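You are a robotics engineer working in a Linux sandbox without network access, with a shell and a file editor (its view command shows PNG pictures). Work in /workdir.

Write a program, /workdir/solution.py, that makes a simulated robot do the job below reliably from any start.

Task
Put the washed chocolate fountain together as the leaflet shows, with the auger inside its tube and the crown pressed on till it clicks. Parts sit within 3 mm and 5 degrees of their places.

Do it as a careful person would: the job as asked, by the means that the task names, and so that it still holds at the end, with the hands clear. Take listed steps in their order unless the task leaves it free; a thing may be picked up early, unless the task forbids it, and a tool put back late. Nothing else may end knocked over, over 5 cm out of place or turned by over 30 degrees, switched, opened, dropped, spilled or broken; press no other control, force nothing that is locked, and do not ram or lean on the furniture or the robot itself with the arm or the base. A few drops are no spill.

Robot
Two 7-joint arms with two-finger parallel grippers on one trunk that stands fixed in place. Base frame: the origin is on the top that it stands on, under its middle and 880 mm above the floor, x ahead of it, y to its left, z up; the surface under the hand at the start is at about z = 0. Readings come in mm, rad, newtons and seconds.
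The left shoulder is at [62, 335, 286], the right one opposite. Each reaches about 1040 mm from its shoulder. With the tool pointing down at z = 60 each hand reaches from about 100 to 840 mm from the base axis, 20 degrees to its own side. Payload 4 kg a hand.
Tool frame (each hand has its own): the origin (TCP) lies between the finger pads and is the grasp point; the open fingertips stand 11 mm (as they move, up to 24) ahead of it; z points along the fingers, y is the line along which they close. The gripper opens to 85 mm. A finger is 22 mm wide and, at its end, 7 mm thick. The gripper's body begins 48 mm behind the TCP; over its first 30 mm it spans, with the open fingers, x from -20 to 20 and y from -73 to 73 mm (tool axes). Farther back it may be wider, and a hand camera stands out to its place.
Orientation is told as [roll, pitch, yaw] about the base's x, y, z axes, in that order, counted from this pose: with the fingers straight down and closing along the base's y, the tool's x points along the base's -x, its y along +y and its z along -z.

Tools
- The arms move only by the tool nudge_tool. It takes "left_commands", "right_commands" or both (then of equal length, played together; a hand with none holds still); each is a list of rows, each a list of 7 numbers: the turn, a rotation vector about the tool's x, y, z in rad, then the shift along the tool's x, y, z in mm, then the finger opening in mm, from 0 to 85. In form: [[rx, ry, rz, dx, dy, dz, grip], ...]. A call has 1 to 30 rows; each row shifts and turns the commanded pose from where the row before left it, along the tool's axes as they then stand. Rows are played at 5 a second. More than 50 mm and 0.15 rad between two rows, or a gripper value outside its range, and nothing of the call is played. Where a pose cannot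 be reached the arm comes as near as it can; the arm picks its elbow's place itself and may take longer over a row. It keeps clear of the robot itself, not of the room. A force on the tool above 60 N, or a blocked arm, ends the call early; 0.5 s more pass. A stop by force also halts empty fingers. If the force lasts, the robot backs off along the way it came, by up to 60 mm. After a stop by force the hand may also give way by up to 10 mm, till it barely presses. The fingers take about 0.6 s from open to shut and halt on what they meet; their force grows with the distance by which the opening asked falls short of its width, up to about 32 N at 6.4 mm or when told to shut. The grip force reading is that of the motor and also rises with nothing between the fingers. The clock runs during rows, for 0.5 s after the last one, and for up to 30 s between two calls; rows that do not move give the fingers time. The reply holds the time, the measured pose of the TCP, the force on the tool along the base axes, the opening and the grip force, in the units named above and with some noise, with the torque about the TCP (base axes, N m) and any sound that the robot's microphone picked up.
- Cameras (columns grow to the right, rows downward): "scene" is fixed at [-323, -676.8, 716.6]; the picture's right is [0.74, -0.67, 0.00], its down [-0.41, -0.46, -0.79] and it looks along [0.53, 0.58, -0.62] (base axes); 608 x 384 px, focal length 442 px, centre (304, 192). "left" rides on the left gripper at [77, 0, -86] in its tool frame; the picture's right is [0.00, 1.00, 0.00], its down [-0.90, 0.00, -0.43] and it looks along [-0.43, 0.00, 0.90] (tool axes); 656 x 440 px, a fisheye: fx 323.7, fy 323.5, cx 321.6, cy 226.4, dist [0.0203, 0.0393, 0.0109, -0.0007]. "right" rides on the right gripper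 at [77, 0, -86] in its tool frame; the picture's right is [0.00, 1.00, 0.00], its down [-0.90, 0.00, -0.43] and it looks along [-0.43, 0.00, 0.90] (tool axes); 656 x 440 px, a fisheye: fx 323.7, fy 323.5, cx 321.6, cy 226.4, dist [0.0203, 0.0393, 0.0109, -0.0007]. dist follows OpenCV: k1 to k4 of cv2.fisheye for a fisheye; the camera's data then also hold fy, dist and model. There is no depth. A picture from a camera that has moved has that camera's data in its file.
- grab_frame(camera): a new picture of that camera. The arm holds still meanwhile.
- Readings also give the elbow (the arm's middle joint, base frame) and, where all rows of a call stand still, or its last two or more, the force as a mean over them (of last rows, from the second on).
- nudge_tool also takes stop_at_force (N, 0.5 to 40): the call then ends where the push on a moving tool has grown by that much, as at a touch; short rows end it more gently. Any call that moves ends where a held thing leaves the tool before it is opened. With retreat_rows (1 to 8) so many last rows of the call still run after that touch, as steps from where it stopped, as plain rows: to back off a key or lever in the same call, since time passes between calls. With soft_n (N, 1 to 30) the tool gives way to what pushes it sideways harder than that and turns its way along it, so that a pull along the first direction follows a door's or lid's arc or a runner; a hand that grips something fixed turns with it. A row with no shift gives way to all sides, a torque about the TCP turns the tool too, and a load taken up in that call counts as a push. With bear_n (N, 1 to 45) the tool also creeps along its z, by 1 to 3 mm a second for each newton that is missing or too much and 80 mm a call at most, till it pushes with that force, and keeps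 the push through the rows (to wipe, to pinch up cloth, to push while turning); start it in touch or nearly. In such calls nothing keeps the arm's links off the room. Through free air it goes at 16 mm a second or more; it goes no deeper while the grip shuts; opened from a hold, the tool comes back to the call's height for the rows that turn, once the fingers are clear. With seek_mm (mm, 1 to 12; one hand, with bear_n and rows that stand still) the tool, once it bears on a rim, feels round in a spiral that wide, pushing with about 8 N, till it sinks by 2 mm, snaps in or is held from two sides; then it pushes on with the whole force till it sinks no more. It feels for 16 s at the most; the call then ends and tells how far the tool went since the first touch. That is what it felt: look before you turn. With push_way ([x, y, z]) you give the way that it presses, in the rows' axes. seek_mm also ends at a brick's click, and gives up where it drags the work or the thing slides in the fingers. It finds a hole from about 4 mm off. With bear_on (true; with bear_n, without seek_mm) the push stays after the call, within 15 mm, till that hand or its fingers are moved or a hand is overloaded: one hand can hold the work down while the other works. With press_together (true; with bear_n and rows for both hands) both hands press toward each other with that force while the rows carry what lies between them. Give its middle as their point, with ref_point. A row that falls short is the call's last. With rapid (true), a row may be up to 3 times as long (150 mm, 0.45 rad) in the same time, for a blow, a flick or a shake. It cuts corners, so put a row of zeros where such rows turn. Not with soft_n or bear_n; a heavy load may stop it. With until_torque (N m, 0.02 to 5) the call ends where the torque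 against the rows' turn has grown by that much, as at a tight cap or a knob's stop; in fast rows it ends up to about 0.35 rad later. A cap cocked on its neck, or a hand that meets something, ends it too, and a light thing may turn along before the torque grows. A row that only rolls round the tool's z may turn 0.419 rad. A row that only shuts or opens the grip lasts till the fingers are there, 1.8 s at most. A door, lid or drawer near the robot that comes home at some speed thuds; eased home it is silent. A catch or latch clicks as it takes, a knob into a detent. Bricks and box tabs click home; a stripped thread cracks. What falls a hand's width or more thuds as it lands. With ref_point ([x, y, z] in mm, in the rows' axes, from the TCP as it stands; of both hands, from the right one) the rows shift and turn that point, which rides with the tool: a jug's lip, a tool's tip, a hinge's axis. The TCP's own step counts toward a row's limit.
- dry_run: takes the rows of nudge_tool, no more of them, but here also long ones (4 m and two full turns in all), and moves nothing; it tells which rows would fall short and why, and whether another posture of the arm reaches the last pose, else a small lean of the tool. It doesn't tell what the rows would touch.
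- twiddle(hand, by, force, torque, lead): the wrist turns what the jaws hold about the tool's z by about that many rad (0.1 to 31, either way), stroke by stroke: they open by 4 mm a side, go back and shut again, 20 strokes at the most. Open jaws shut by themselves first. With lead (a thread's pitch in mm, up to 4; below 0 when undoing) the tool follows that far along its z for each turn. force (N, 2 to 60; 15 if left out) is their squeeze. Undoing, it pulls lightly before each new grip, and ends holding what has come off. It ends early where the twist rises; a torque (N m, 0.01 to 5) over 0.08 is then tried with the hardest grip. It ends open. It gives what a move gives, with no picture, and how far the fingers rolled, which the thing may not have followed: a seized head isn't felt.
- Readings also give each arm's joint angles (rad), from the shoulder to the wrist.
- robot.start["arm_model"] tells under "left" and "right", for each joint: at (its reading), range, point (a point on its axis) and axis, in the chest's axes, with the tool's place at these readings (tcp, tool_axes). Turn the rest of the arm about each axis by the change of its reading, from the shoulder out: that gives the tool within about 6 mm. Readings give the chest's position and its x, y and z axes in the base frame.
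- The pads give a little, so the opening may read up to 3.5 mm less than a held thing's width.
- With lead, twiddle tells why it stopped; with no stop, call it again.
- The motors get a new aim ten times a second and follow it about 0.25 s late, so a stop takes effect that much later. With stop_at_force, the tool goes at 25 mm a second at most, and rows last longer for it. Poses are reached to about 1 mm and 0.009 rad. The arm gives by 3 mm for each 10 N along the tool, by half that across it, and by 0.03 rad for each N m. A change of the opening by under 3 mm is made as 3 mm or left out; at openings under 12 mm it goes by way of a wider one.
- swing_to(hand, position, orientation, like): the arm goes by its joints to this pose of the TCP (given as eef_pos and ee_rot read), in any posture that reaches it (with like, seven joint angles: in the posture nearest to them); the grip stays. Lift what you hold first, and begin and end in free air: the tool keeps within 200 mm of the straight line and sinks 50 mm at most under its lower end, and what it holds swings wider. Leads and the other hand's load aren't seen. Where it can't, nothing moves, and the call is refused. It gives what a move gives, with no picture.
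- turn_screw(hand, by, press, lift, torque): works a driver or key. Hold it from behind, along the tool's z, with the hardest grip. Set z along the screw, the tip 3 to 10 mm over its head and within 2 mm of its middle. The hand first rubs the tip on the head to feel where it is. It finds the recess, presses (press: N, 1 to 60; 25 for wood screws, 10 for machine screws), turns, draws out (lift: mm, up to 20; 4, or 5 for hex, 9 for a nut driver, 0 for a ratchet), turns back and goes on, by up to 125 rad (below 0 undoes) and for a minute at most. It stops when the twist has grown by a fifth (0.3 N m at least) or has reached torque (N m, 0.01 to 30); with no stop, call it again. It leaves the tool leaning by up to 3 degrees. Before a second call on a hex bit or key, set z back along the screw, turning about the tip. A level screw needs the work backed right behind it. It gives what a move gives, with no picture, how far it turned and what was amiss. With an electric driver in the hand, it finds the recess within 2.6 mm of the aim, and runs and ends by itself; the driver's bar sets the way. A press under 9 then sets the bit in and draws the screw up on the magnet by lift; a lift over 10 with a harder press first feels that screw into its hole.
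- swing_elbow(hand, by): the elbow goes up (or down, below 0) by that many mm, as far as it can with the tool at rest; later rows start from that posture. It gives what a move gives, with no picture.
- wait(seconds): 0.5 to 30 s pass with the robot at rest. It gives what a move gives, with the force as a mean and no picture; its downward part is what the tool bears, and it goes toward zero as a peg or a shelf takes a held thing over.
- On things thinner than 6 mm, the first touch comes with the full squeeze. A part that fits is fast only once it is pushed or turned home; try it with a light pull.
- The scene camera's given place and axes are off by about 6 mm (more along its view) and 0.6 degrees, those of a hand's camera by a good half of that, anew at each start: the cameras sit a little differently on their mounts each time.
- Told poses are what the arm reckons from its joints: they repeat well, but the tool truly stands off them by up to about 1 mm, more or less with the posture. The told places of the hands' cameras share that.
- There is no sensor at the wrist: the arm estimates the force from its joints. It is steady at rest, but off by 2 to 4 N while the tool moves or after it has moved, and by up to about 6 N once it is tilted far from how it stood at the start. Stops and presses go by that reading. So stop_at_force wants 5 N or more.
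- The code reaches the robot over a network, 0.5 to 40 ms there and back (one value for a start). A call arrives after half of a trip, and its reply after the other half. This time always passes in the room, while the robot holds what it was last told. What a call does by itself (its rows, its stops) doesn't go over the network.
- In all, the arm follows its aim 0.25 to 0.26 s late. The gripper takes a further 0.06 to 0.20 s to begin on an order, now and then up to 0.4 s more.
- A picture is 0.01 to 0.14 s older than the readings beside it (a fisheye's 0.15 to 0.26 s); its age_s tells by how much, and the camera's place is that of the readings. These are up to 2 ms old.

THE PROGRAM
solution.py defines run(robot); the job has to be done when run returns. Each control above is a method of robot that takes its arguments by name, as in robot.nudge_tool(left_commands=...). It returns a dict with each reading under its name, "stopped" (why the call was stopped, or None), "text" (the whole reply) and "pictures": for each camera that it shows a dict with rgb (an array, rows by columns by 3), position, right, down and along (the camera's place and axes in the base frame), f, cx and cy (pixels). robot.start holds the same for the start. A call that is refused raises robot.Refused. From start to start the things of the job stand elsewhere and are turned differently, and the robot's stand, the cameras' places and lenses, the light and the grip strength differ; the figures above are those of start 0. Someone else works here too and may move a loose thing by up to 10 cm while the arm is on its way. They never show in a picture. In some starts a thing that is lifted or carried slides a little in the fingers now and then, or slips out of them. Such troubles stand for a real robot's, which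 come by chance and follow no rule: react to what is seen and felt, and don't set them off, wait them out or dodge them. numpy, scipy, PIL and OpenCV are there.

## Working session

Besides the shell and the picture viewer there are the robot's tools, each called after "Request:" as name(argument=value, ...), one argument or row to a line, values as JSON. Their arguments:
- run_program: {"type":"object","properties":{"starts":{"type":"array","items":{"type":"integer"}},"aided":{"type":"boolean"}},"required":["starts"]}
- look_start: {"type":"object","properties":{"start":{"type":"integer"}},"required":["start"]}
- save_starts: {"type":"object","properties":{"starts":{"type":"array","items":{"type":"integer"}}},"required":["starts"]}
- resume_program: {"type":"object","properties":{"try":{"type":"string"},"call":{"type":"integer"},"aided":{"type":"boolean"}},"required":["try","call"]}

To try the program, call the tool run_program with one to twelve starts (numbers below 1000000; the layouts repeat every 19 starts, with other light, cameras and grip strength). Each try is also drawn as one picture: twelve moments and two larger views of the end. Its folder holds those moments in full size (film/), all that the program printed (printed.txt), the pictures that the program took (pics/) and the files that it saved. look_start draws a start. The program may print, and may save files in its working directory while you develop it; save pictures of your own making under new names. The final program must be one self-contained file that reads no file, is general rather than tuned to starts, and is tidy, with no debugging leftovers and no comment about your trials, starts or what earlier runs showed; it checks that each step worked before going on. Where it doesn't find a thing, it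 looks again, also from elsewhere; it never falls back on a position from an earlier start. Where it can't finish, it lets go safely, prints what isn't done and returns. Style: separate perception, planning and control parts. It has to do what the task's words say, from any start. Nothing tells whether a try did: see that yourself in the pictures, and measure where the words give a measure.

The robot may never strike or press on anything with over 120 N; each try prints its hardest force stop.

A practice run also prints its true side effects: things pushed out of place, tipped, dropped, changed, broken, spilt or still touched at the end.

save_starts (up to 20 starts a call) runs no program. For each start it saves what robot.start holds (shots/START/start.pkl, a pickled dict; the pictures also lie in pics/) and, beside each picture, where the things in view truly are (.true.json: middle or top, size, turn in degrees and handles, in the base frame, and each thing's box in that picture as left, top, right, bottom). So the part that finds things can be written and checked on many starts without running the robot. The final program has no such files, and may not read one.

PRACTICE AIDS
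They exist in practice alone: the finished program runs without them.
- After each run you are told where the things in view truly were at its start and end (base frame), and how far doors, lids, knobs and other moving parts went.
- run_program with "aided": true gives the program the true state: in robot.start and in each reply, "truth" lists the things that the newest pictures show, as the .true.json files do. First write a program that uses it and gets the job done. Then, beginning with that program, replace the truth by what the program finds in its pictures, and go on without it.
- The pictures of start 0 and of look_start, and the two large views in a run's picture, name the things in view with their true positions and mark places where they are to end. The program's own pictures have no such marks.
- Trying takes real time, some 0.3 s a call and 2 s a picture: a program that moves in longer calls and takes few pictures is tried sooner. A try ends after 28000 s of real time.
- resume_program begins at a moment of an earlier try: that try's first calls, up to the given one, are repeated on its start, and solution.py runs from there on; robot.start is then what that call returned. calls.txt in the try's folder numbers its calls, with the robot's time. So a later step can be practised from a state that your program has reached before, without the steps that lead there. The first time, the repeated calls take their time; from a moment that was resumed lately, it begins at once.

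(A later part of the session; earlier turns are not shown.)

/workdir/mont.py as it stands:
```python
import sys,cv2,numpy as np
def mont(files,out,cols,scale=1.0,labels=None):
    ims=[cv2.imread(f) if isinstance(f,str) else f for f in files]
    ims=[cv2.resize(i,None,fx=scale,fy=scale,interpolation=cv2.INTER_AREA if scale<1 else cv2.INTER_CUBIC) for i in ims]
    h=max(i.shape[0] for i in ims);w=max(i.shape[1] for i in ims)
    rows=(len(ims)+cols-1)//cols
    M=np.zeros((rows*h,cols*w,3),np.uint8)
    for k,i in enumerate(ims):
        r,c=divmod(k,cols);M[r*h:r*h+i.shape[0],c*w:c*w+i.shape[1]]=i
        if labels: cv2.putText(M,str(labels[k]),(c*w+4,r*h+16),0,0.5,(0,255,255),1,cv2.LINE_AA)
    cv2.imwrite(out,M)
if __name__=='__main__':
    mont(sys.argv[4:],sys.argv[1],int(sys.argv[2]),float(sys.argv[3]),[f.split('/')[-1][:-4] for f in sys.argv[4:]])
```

View /workdir/v/a.png

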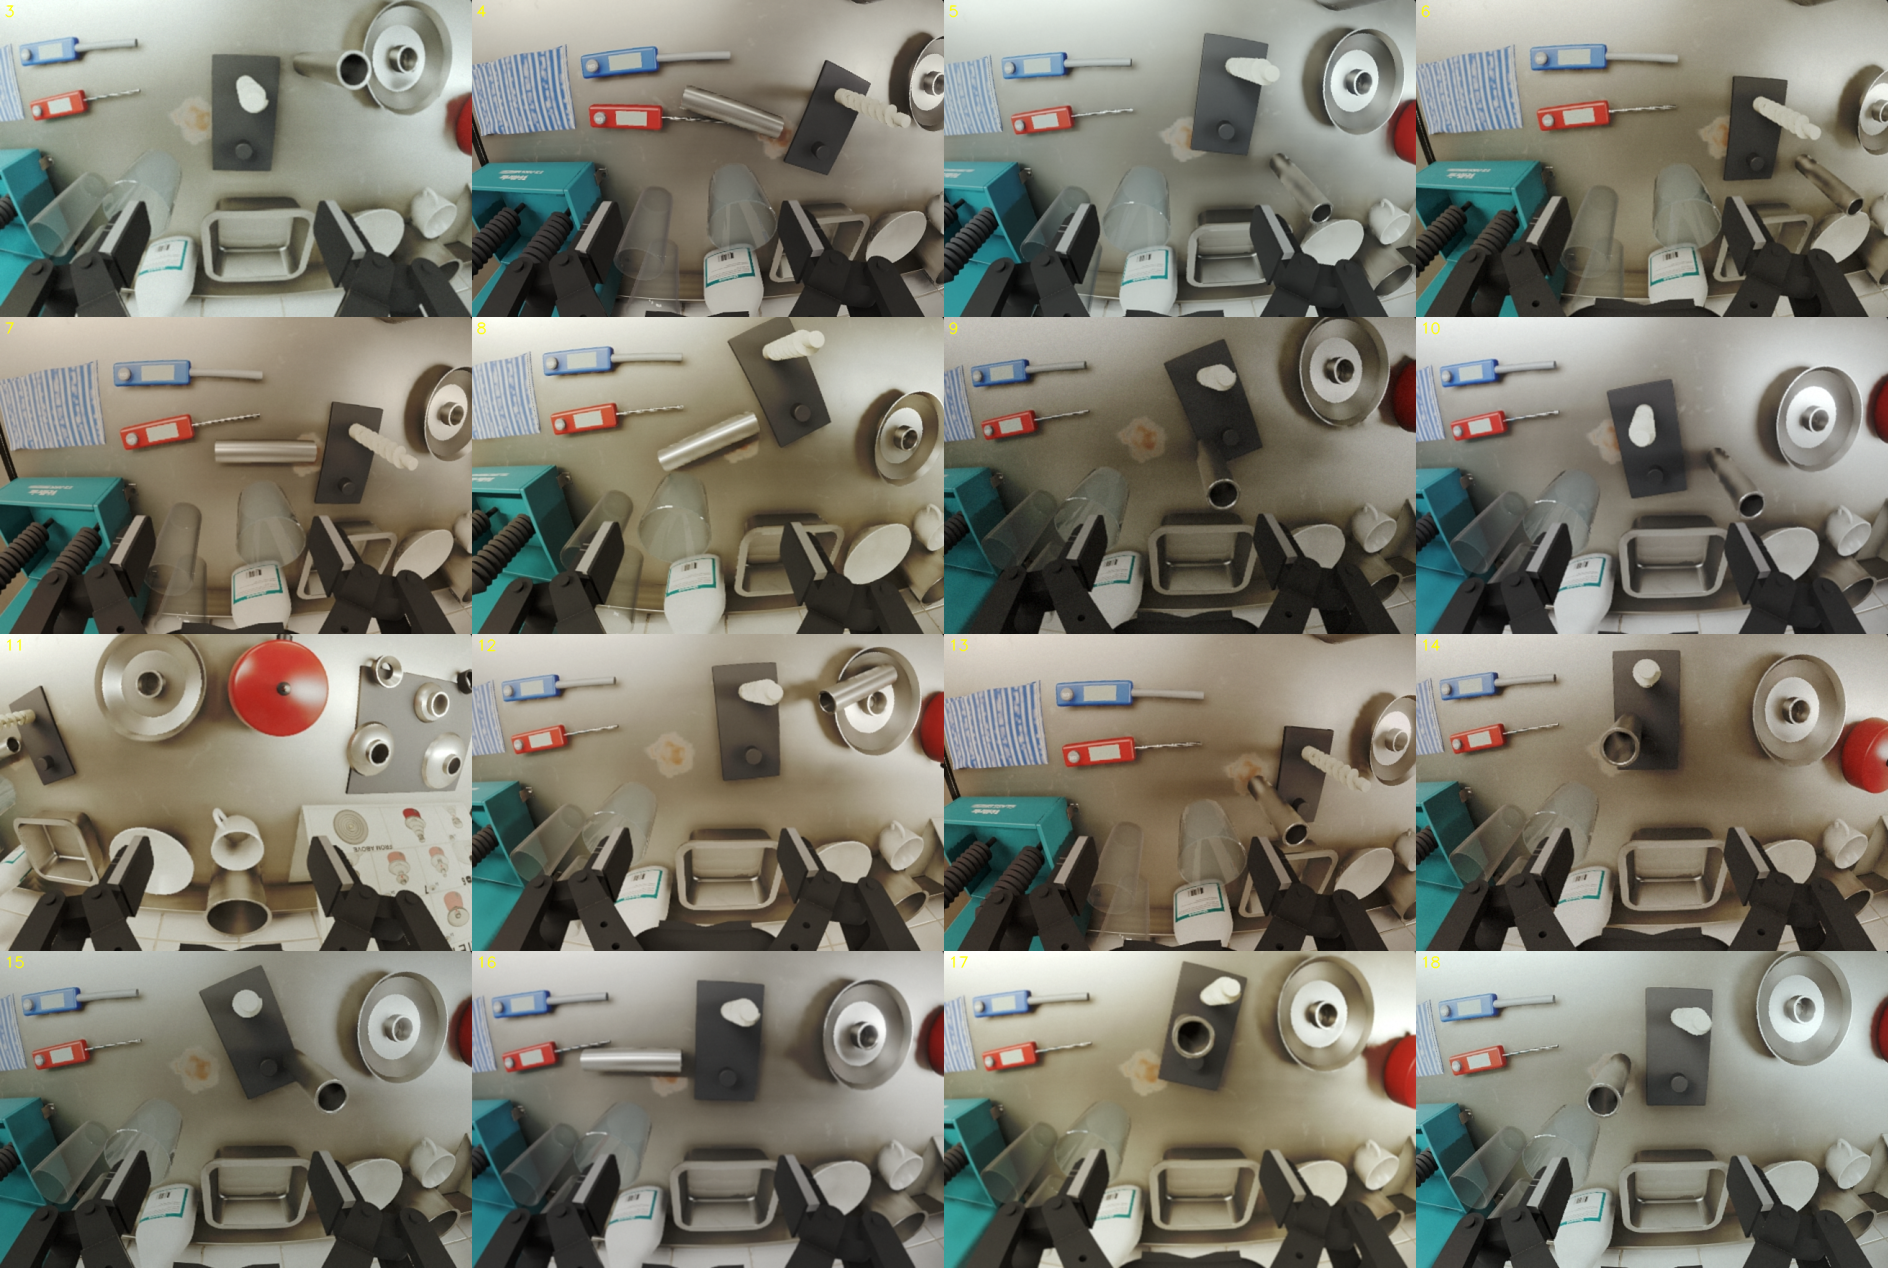

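View /workdir/v/b.png

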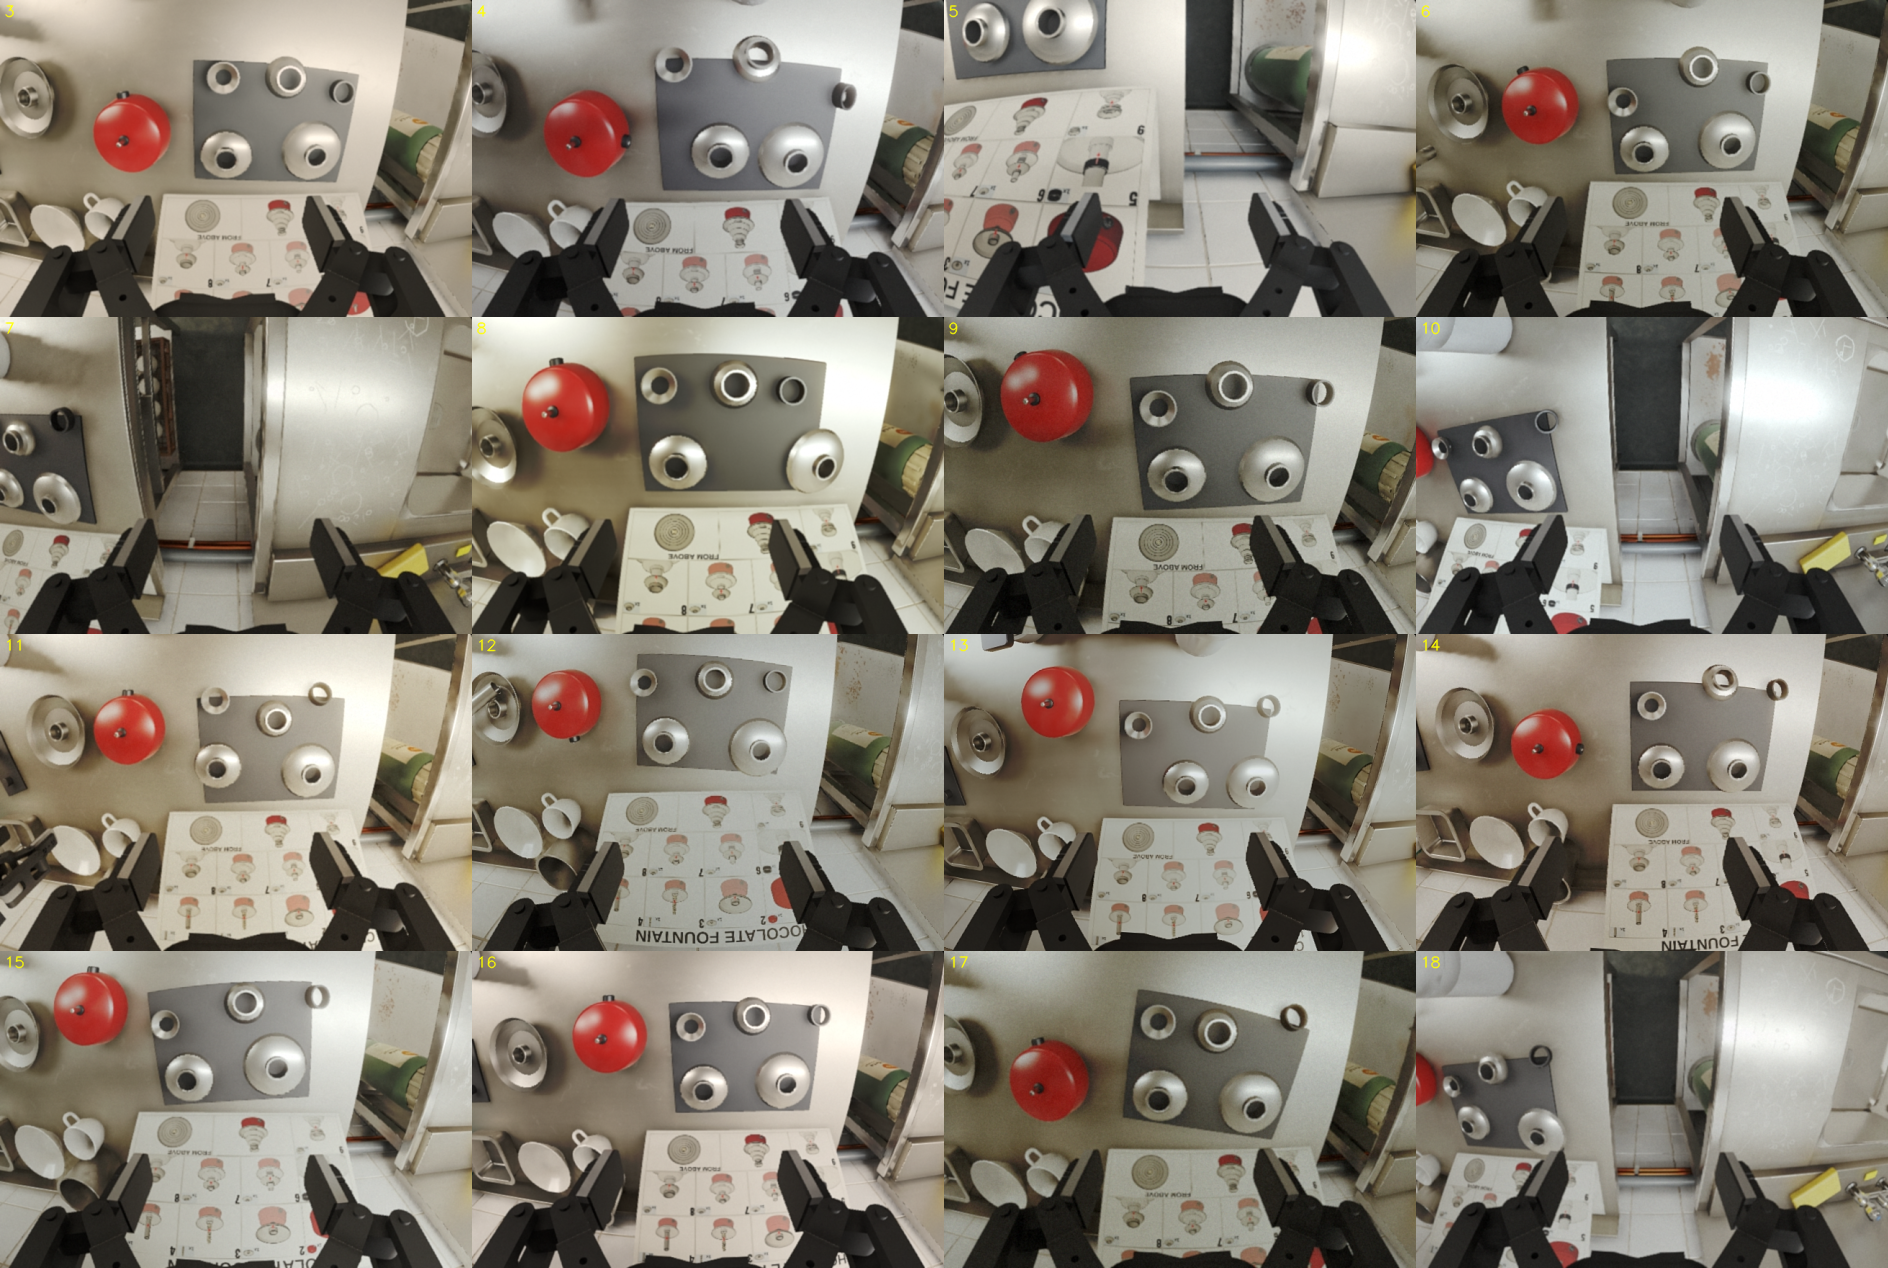

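```bash
mkdir -p /workdir/dev; cd /workdir; cat > dev/base.py <<'E'
import numpy as np, cv2, pickle, os, time
from scipy.spatial.transform import Rotation as Rot
R0=np.diag([-1.,1,-1])
def rpy(r,p,y): return Rot.from_euler('xyz',[r,p,y]).as_matrix()@R0
def to_rpy(R): return Rot.from_matrix(R@R0).as_euler('xyz')
CAMP=np.array([77.,0,-86]); CAMA=np.array([-0.43,0,0.903])
class Arm:
    def __init__(s,robot,side):
        s.r=robot; s.side=side; s.read(robot.start); s.grip=min(85,robot.start[side+'_opening']); s.n=0
    def read(s,d):
        s.last=d; s.p=np.array(d[s.side+'_eef_pos'],float); s.R=rpy(*d[s.side+'_ee_rot'])
        s.f=np.array(d[s.side+'_contact_force']); s.op=d[s.side+'_opening']
    def rows(s,p,R,step=45,ang=0.14,p0=None,Rs=None):
        p0=s.p if p0 is None else p0; Rs=s.R if Rs is None else Rs
        rv=Rot.from_matrix(Rs.T@R).as_rotvec(); d=np.array(p)-p0
        n=max(1,int(np.ceil(max(np.linalg.norm(d)/step,np.linalg.norm(rv)/ang))))
        out=[]
        for i in range(n):
            Ri=Rs@Rot.from_rotvec(rv*i/n).as_matrix()
            out.append([*map(float,rv/n),*map(float,Ri.T@d/n),float(s.grip)])
        return out
    def nudge(s,rows,**k):
        for i in range(0,len(rows),30):
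            d=s.r.nudge_tool(**{s.side+'_commands':rows[i:i+30]},**k); s.read(d)
            if d['stopped']: print('   stopped:',d['stopped']); break
        return d
    def go(s,p,R=None,step=45,**k):
        R=s.R if R is None else R
        d=s.nudge(s.rows(p,R,step),**k)
        e=s.p-p; a=np.degrees(np.linalg.norm(Rot.from_matrix(s.R.T@R).as_rotvec()))
        print(s.side,'go',np.round(p,1),'err',e.round(1),round(a,2),'f',s.f,'op',s.op,'t',d['time_s'])
        return d
    def set_grip(s,g,n=1):
        s.grip=g; d=s.nudge([[0,0,0,0,0,0,g]]*n); print('grip',g,'->',s.op,d[s.side+'_grasp_force'],s.f); return d
    def snap(s,name=None):
        d=s.r.grab_frame(camera=s.side); pic=d['pictures'][s.side]
        pic=dict(pic); pic['tcp']=s.p.copy(); pic['R']=s.R.copy(); pic['truth']=d.get('truth')
        s.n+=1
        pickle.dump(pic,open(f'{name or s.side+str(s.n)}.pkl','wb'))
        return pic
def cam_pose(target,dist,R,off=0.0):
    """TCP so that the camera looks at target from dist; off: rad above the optical axis"""
    a=np.arctan2(0.43,0.903)-off
    ray=np.array([-np.sin(a),0,np.cos(a)])
    return np.array(target,float)-R@(CAMP+dist*ray)
def truth(d,name):
    for t in d['truth']:
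        if t['name']==name: return t
E
cat > dev/e1.py <<'E'
def run(robot):
    print(os.getcwd(), os.listdir('.'), os.path.exists('/workdir/dev'))
    print(robot.start['truth'][0])
    L=Arm(robot,'left'); Rr=Arm(robot,'right')
    n=np.array([-0.81,0,0.59]); up=np.array([0.59,0,0.81]); c=np.array([580,300,133.])
    R=rpy(0,-0.75,0)
    k=0
    for v in (95,-10,-100):
        for u in (-120,0,120):
            t=c+up*v+np.array([0,u*(1 if v!=-10 else -1),0])
            d=L.go(cam_pose(t,190,R,0.22),R)
            if k==0: print(d['text']); print(d.keys(), d['pictures'].keys())
            L.snap(f'leaf{k}'); k+=1
E
cat dev/base.py dev/e1.py > solution.py
```

```text
(no output)
```

Request:
run_program(
  starts=[0],
  aided=true,
)

```text
start 0: the program ran to its end; ended at 13 s after 18 calls; force stops 1, the hardest at 60 N; side effects: none; picture: runs/002_start0/film.png
truly, at the start (base frame, mm): fountain motor base middle [290.0, 26.0, 40.0], turned -8.0 degrees; fountain bowl middle [300.0, -199.0, 16.0], turned -119.0 degrees; fountain auger middle [324.0, -397.0, 76.0], turned -84.0 degrees; fountain tube middle [202.0, -474.0, 16.0], turned -66.0 degrees; spacer collar middle [264.0, 431.0, 18.0], turned -95.0 degrees; large fountain tier middle [397.0, 379.0, 23.0], turned -90.0 degrees; middle fountain tier middle [397.0, 191.0, 23.0], turned 177.0 degrees; small fountain tier middle [249.0, 311.0, 23.0], turned 143.0 degrees; fountain crown middle [289.0, 200.0, 20.0], turned -90.0 degrees; fountain peg board middle [368.0, -392.0, 14.0], turned -84.0 degrees; beaker middle [450.0, -560.0, 55.0], turned -90.0 degrees; small shallow steel pan middle [560.0, -400.0, 33.0], turned -90.0 degrees; fountain tier board middle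 [355.0, 305.0, 4.0], turned -90.0 degrees; spray bottle middle [620.0, -560.0, 135.0], turned 110.0 degrees; highball glass middle [480.0, -690.0, 73.0], turned -90.0 degrees; chocolate fountain leaflet middle [580.0, 300.0, 133.0], turned -90.0 degrees
truly, at the end (base frame, mm): fountain motor base middle [290.0, 26.0, 40.0], turned -8.0 degrees; fountain bowl middle [300.0, -199.0, 16.0], turned -119.0 degrees; fountain auger middle [324.0, -397.0, 76.0], turned -84.0 degrees; fountain tube middle [202.0, -474.0, 16.0], turned -66.0 degrees; spacer collar middle [264.0, 431.0, 18.0], turned -95.0 degrees; large fountain tier middle [397.0, 379.0, 23.0], turned -90.0 degrees; middle fountain tier middle [397.0, 191.0, 23.0], turned 177.0 degrees; small fountain tier middle [249.0, 311.0, 23.0], turned 143.0 degrees; fountain crown middle [289.0, 200.0, 20.0], turned -90.0 degrees; chocolate fountain leaflet middle [580.0, 300.0, 133.0], turned -90.0 degrees; fountain tier board middle [355.0, 305.0, 4.0], turned -90.0 degrees; fountain peg board middle [368.0, -392.0, 14.0], turned -84.0 degrees; beaker middle [450.0, -560.0, 55.0], turned -90.0 degrees; small shallow steel pan middle [560.0, -400.0, 33.0], turned -90.0 degrees; coffee cup middle [518.0, -47.0, 33.0], turned -148.0 degrees; spray bottle middle [620.0, -560.0, 135.0], turned 110.0 degrees
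contact_force: [0.3, 0.2, -1.4]
left_moment: [0.2, 0.02, 0.09]
left_opening: 85.1
left_grasp_force: 0.1
left_joint angles: [0.421, 0.049, -0.044, 1.902, 0.208, 0.888, 2.578]
left_elbow: [80.9, 326.9, 706.2]
right_eef_pos: [354.6, -443.8, 243.9]
right_ee_rot: [0.0, 0.0, -0.002]
right_contact_force: [0.0, 0.0, -0.2]
right_moment: [-0.07, -0.08, -0.2]
right_opening: 85.1
right_grasp_force: 0.1
right_joint angles: [-0.71, 0.113, -0.372, 1.967, 0.045, 1.07, -2.824]
right_elbow: [89.8, -364.1, 704.0]
left joints allow a turn about the tool's z of: [0.349, -5.585]
the left wrist leant on something, up to 84 N
chest position: [0.1, -0.0, 285.8]
chest axes: [[1.0, -0.0001, 0.0001], [0.0001, 1.0, -0.0001], [-0.0001, 0.0001, 1.0]]
hardest press of base, trunk or arm so far: 80 N
stops so far: 1
stopped in row 5 (left hand): the arm was blocked (hand on something outside); the commanded pose is now the measured one
dict_keys(['stopped', 'text', 'time_s', 'left_eef_pos', 'left_ee_rot', 'left_contact_force', 'left_moment', 'left_opening', 'left_grasp_force', 'left_joint angles', 'left_elbow', 'right_eef_pos', 'right_ee_rot', 'right_contact_force', 'right_moment', 'right_opening', 'right_grasp_force', 'right_joint angles', 'right_elbow', "left joints allow a turn about the tool's z of", 'the left wrist leant on something, up to 84 N', 'chest position', 'chest axes', 'hardest press of base, trunk or arm so far', 'stops so far', 'stopped in row 5 (left hand)', 'truth', 'pictures']) dict_keys([])
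   stopped: stopped in row 2 (left hand): the arm was blocked; the commanded pose is now the measured one
left go [593.8 300.  306.2] err [-143.6 -107.9   -8. ] 21.57 f [-0.5  0.1 -2.1] op 85.1 t 2.4
   stopped: stopped in row 2 (left hand): the force on the tool passed its limit at 60 N (the readings are from after the stop); the commanded pose is now the measured one
left go [593.8 420.  306.2] err [-142.4 -223.9   -9.7] 21.59 f [-0.2 -0.5 -1.4] op 85.1 t 3.2
left go [531.9 420.  221.2] err [ 1.  -0.2  0.7] 0.26 f [ 0.   0.  -2.7] op 85.1 t 6.0
left go [531.9 300.  221.2] err [0.7 0.9 1.1] 0.42 f [-0.1  0.6 -3.2] op 85.1 t 7.9
left go [531.9 180.  221.2] err [-0.6 -0.9 -0.1] 0.13 f [-1.2  0.6 -3.1] op 85.1 t 9.3
left go [478.8 180.  148.3] err [ 0.5  0.6 -0.4] 0.4 f [ 0.1 -0.2 -1.2] op 85.1 t 10.2
left go [478.8 300.  148.3] err [  1.4 -63.6   0.6] 0.49 f [-0.5 -0.5 -3.1] op 85.1 t 12.1
left go [478.8 420.  148.3] err [   1.5 -177.1    1.6] 0.49 f [-1.4 -1.1 -3.2] op 85.1 t 12.9
```

```bash
cd /workdir; ls -R runs/002_start0 | head -60; head -30 runs/002_start0/printed.txt; cat runs/002_start0/calls.txt | cut -c1-200
```

```text
runs/002_start0:
calls.txt
film
film.png
leaf0.pkl
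leaf1.pkl
leaf2.pkl
leaf3.pkl
leaf4.pkl
leaf5.pkl
leaf6.pkl
leaf7.pkl
leaf8.pkl
pics
printed.txt
solution.py

runs/002_start0/film:
00_0s.png
01_0s.png
02_6s.png
03_6s.png
04_6s.png
05_6s.png
06_12s.png
07_12s.png
08_12s.png
09_12s.png
10_13s.png
11_13s.png

runs/002_start0/pics:
000_left.json
000_left.png
000_right.json
000_right.png
000_scene.json
000_scene.png
002_left.json
002_left.png
004_left.json
004_left.png
006_left.json
006_left.png
009_left.json
009_left.png
011_left.json
011_left.png
013_left.json
013_left.png
015_left.json
015_left.png
018_left.json
018_left.png
020_left.json
020_left.png
/workdir/runs/002_start0 ['.link', 'solution.py', 'printed.txt', 'pics'] True
{'name': 'fountain motor base', 'centre': [290.0, 26.0, 40.0], 'size': [140.0, 140.0, 80.0], 'yaw': -8.0, 'tilt': 0, 'foot_top_z': [0.0, 80.0]}
   stopped: stopped in row 5 (left hand): the arm was blocked (hand on something outside); the commanded pose is now the measured one
left go [593.8 180.  306.2] err [-149.3   11.6   -7.9] 22.98 f [ 0.3  0.2 -1.4] op 85.1 t 1.5
time_s: 1.5
left_eef_pos: [444.5, 191.6, 298.3]
left_ee_rot: [0.009, -0.349, -0.009]
left_contact_force: [0.3, 0.2, -1.4]
left_moment: [0.2, 0.02, 0.09]
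left_opening: 85.1
left_grasp_force: 0.1
left_joint angles: [0.421, 0.049, -0.044, 1.902, 0.208, 0.888, 2.578]
left_elbow: [80.9, 326.9, 706.2]
right_eef_pos: [354.6, -443.8, 243.9]
right_ee_rot: [0.0, 0.0, -0.002]
right_contact_force: [0.0, 0.0, -0.2]
right_moment: [-0.07, -0.08, -0.2]
right_opening: 85.1
right_grasp_force: 0.1
right_joint angles: [-0.71, 0.113, -0.372, 1.967, 0.045, 1.07, -2.824]
right_elbow: [89.8, -364.1, 704.0]
left joints allow a turn about the tool's z of: [0.349, -5.585]
the left wrist leant on something, up to 84 N
chest position: [0.1, -0.0, 285.8]
chest axes: [[1.0, -0.0001, 0.0001], [0.0001, 1.0, -0.0001], [-0.0001, 0.0001, 1.0]]
hardest press of base, trunk or arm so far: 80 N
stops so far: 1
stopped in row 5 (left hand): the arm was blocked (hand on something outside); the commanded pose is now the measured one
dict_keys(['stopped', 'text', 'time_s', 'left_eef_pos', 'left_ee_rot', 'left_contact_force', 'left_moment', 'left_opening', 'left_grasp_force', 'left_joint angles', 'left_elbow', 'right_eef_pos', 'right_ee_rot', 'right_contact_force', 'right_moment', 'right_opening', 'right_grasp_force', 'right_joint angles', 'right_elbow', "left joints allow a turn about the tool's z of", 'the left wrist leant on something, up to 84 N', 'chest position', 'chest axes', 'hardest press of base, trunk or arm so far', 'stops so far', 'stopped in row 5 (left hand)', 'truth', 'pictures']) dict_keys([])
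   stopped: stopped in row 2 (left hand): the arm was blocked; the commanded pose is now the measured one
1 1.5 s nudge_tool
2 1.5 s grab_frame
3 2.4 s nudge_tool
4 2.4 s grab_frame
5 3.2 s nudge_tool
6 3.2 s grab_frame
7 6.0 s nudge_tool
8 6.0 s grab_frame
9 7.9 s nudge_tool
10 7.9 s grab_frame
11 9.3 s nudge_tool
12 9.3 s grab_frame
13 10.2 s nudge_tool
14 10.2 s grab_frame
15 12.1 s nudge_tool
16 12.1 s grab_frame
17 12.9 s nudge_tool
18 12.9 s grab_frame
```

View /workdir/runs/002_start0/film.png

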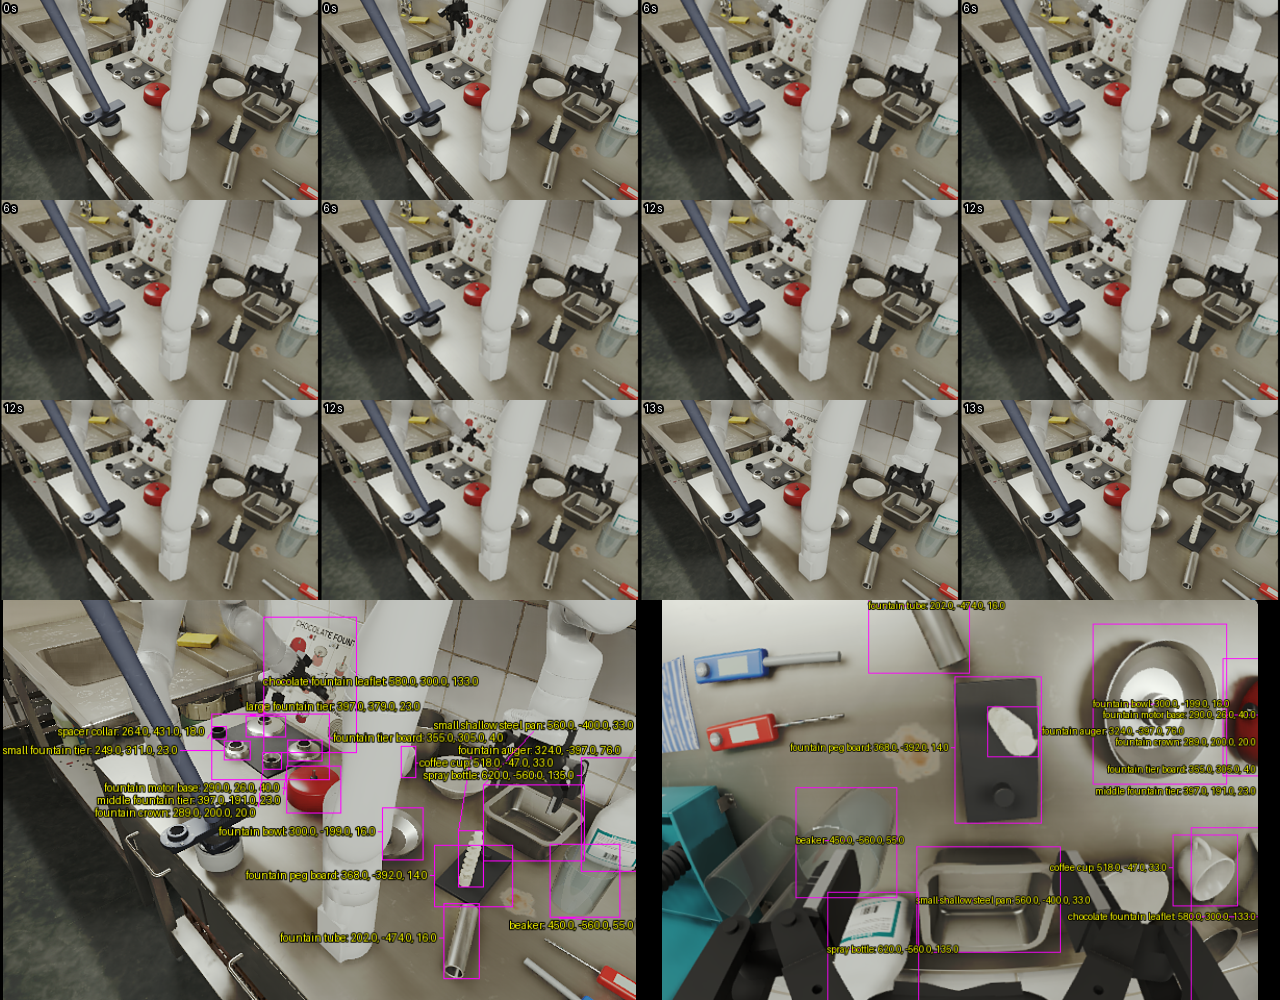

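```bash
cd /workdir; python3 -c "
from mont import mont
import pickle,cv2
S=[1,5,6,12,14,17]
mont([f'shots/{s}/pics/000_scene.png' for s in S],'v/a.png',3,1,list(S))
ims=[cv2.rotate(pickle.load(open(f'runs/002_start0/leaf{k}.pkl','rb'))['rgb'][...,::-1],cv2.ROTATE_180) for k in [0,3,4,5,6,8]]
mont(ims,'v/b.png',3,1)
"
```

```text
(no output)
```

View /workdir/v/a.png

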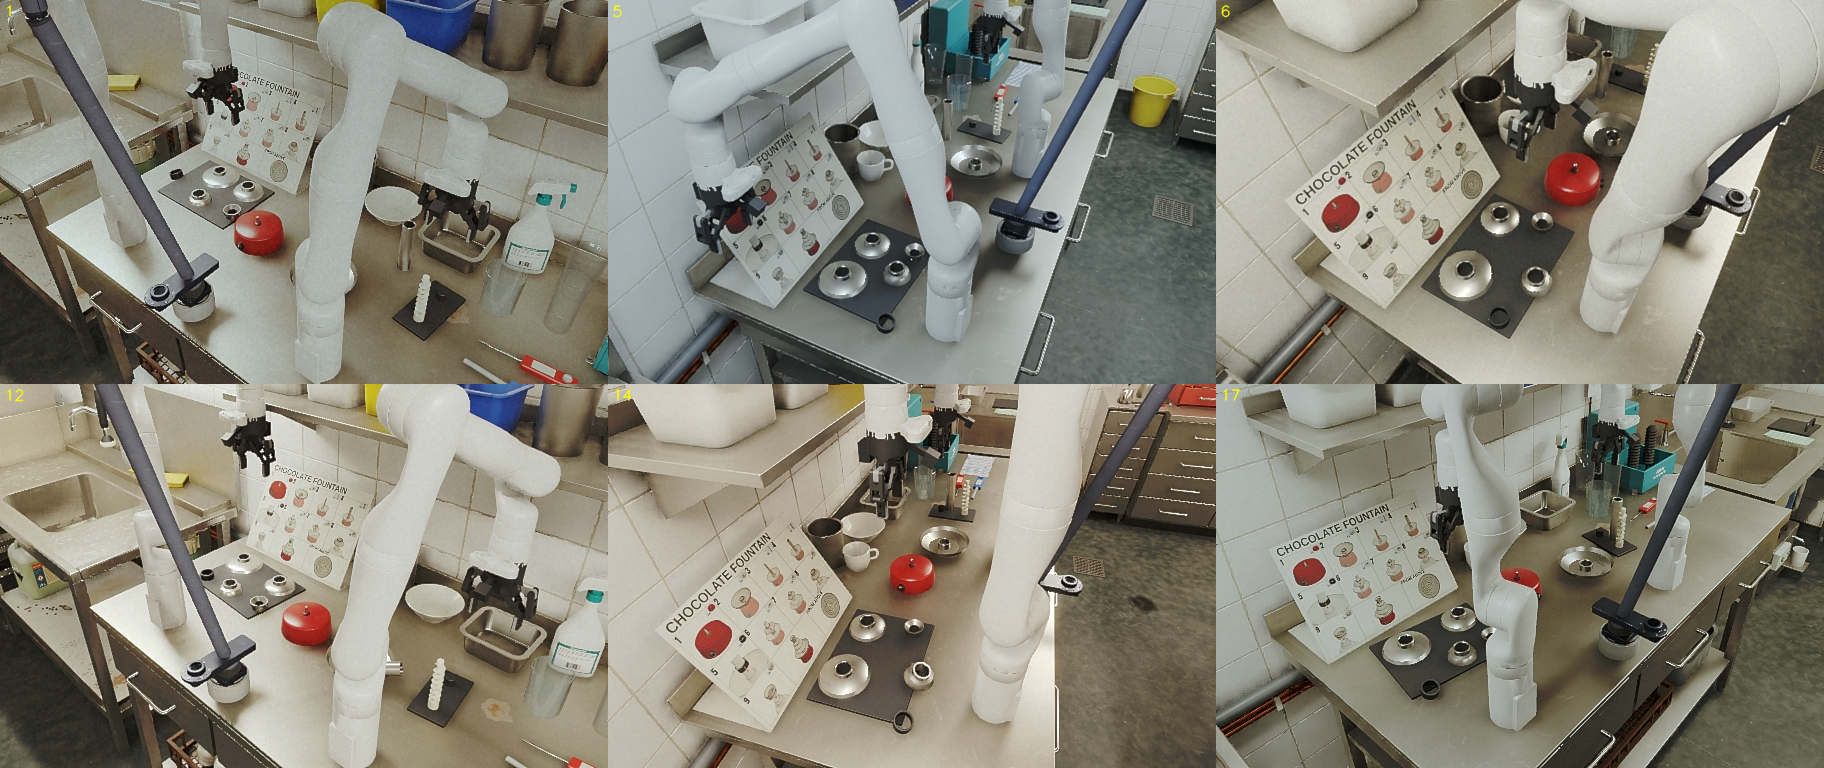

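View /workdir/v/b.png

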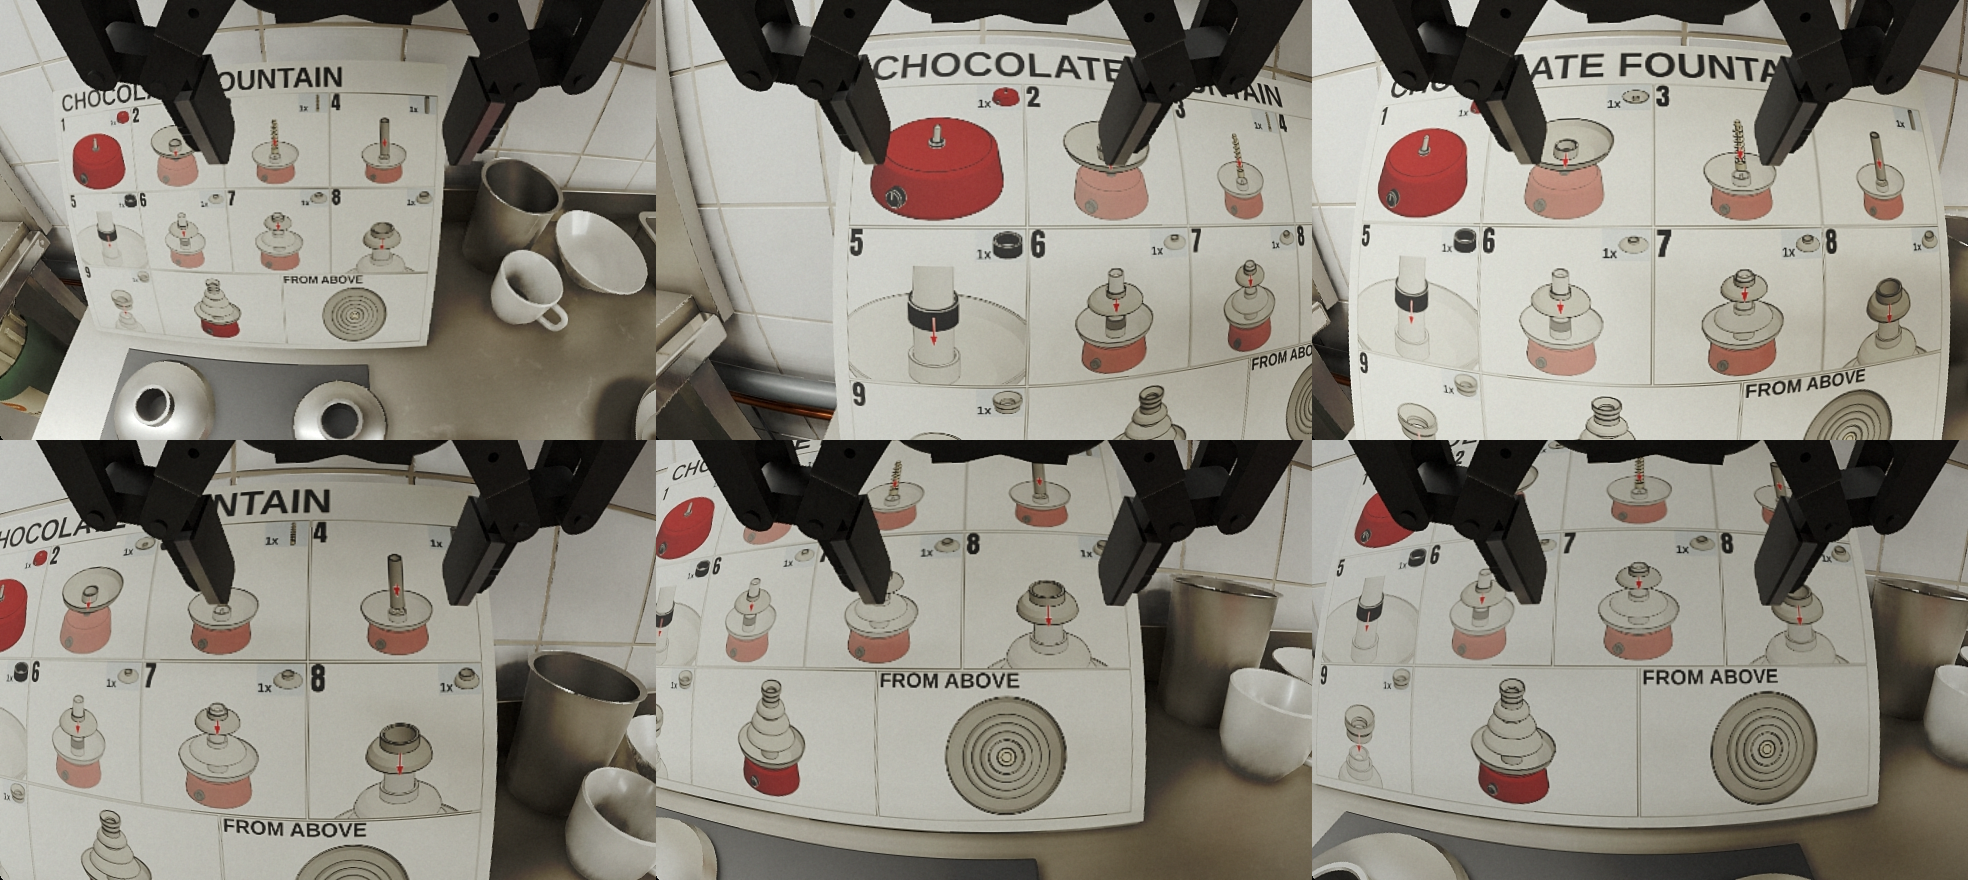

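```bash
cd /workdir; python3 -c "
from mont import mont
import pickle,cv2
def L(k): return cv2.rotate(pickle.load(open(f'runs/002_start0/leaf{k}.pkl','rb'))['rgb'][...,::-1],cv2.ROTATE_180)
a=L(3);b=L(4);c=L(5);d=L(8)
ims=[a[80:240,190:370],b[90:250,160:340],b[80:240,340:520],c[80:240,300:480],a[225:385,190:370],c[220:380,300:480],d[220:380,0:180],d[220:380,120:300]]
mont(ims,'v/b.png',4,2.6)
S=[5,6,14,17]
mont([cv2.imread(f'shots/{s}/pics/000_scene.png')[:160,:300] for s in S],'v/a.png',2,2.5,list(S))
"
```

```text
(no output)
```

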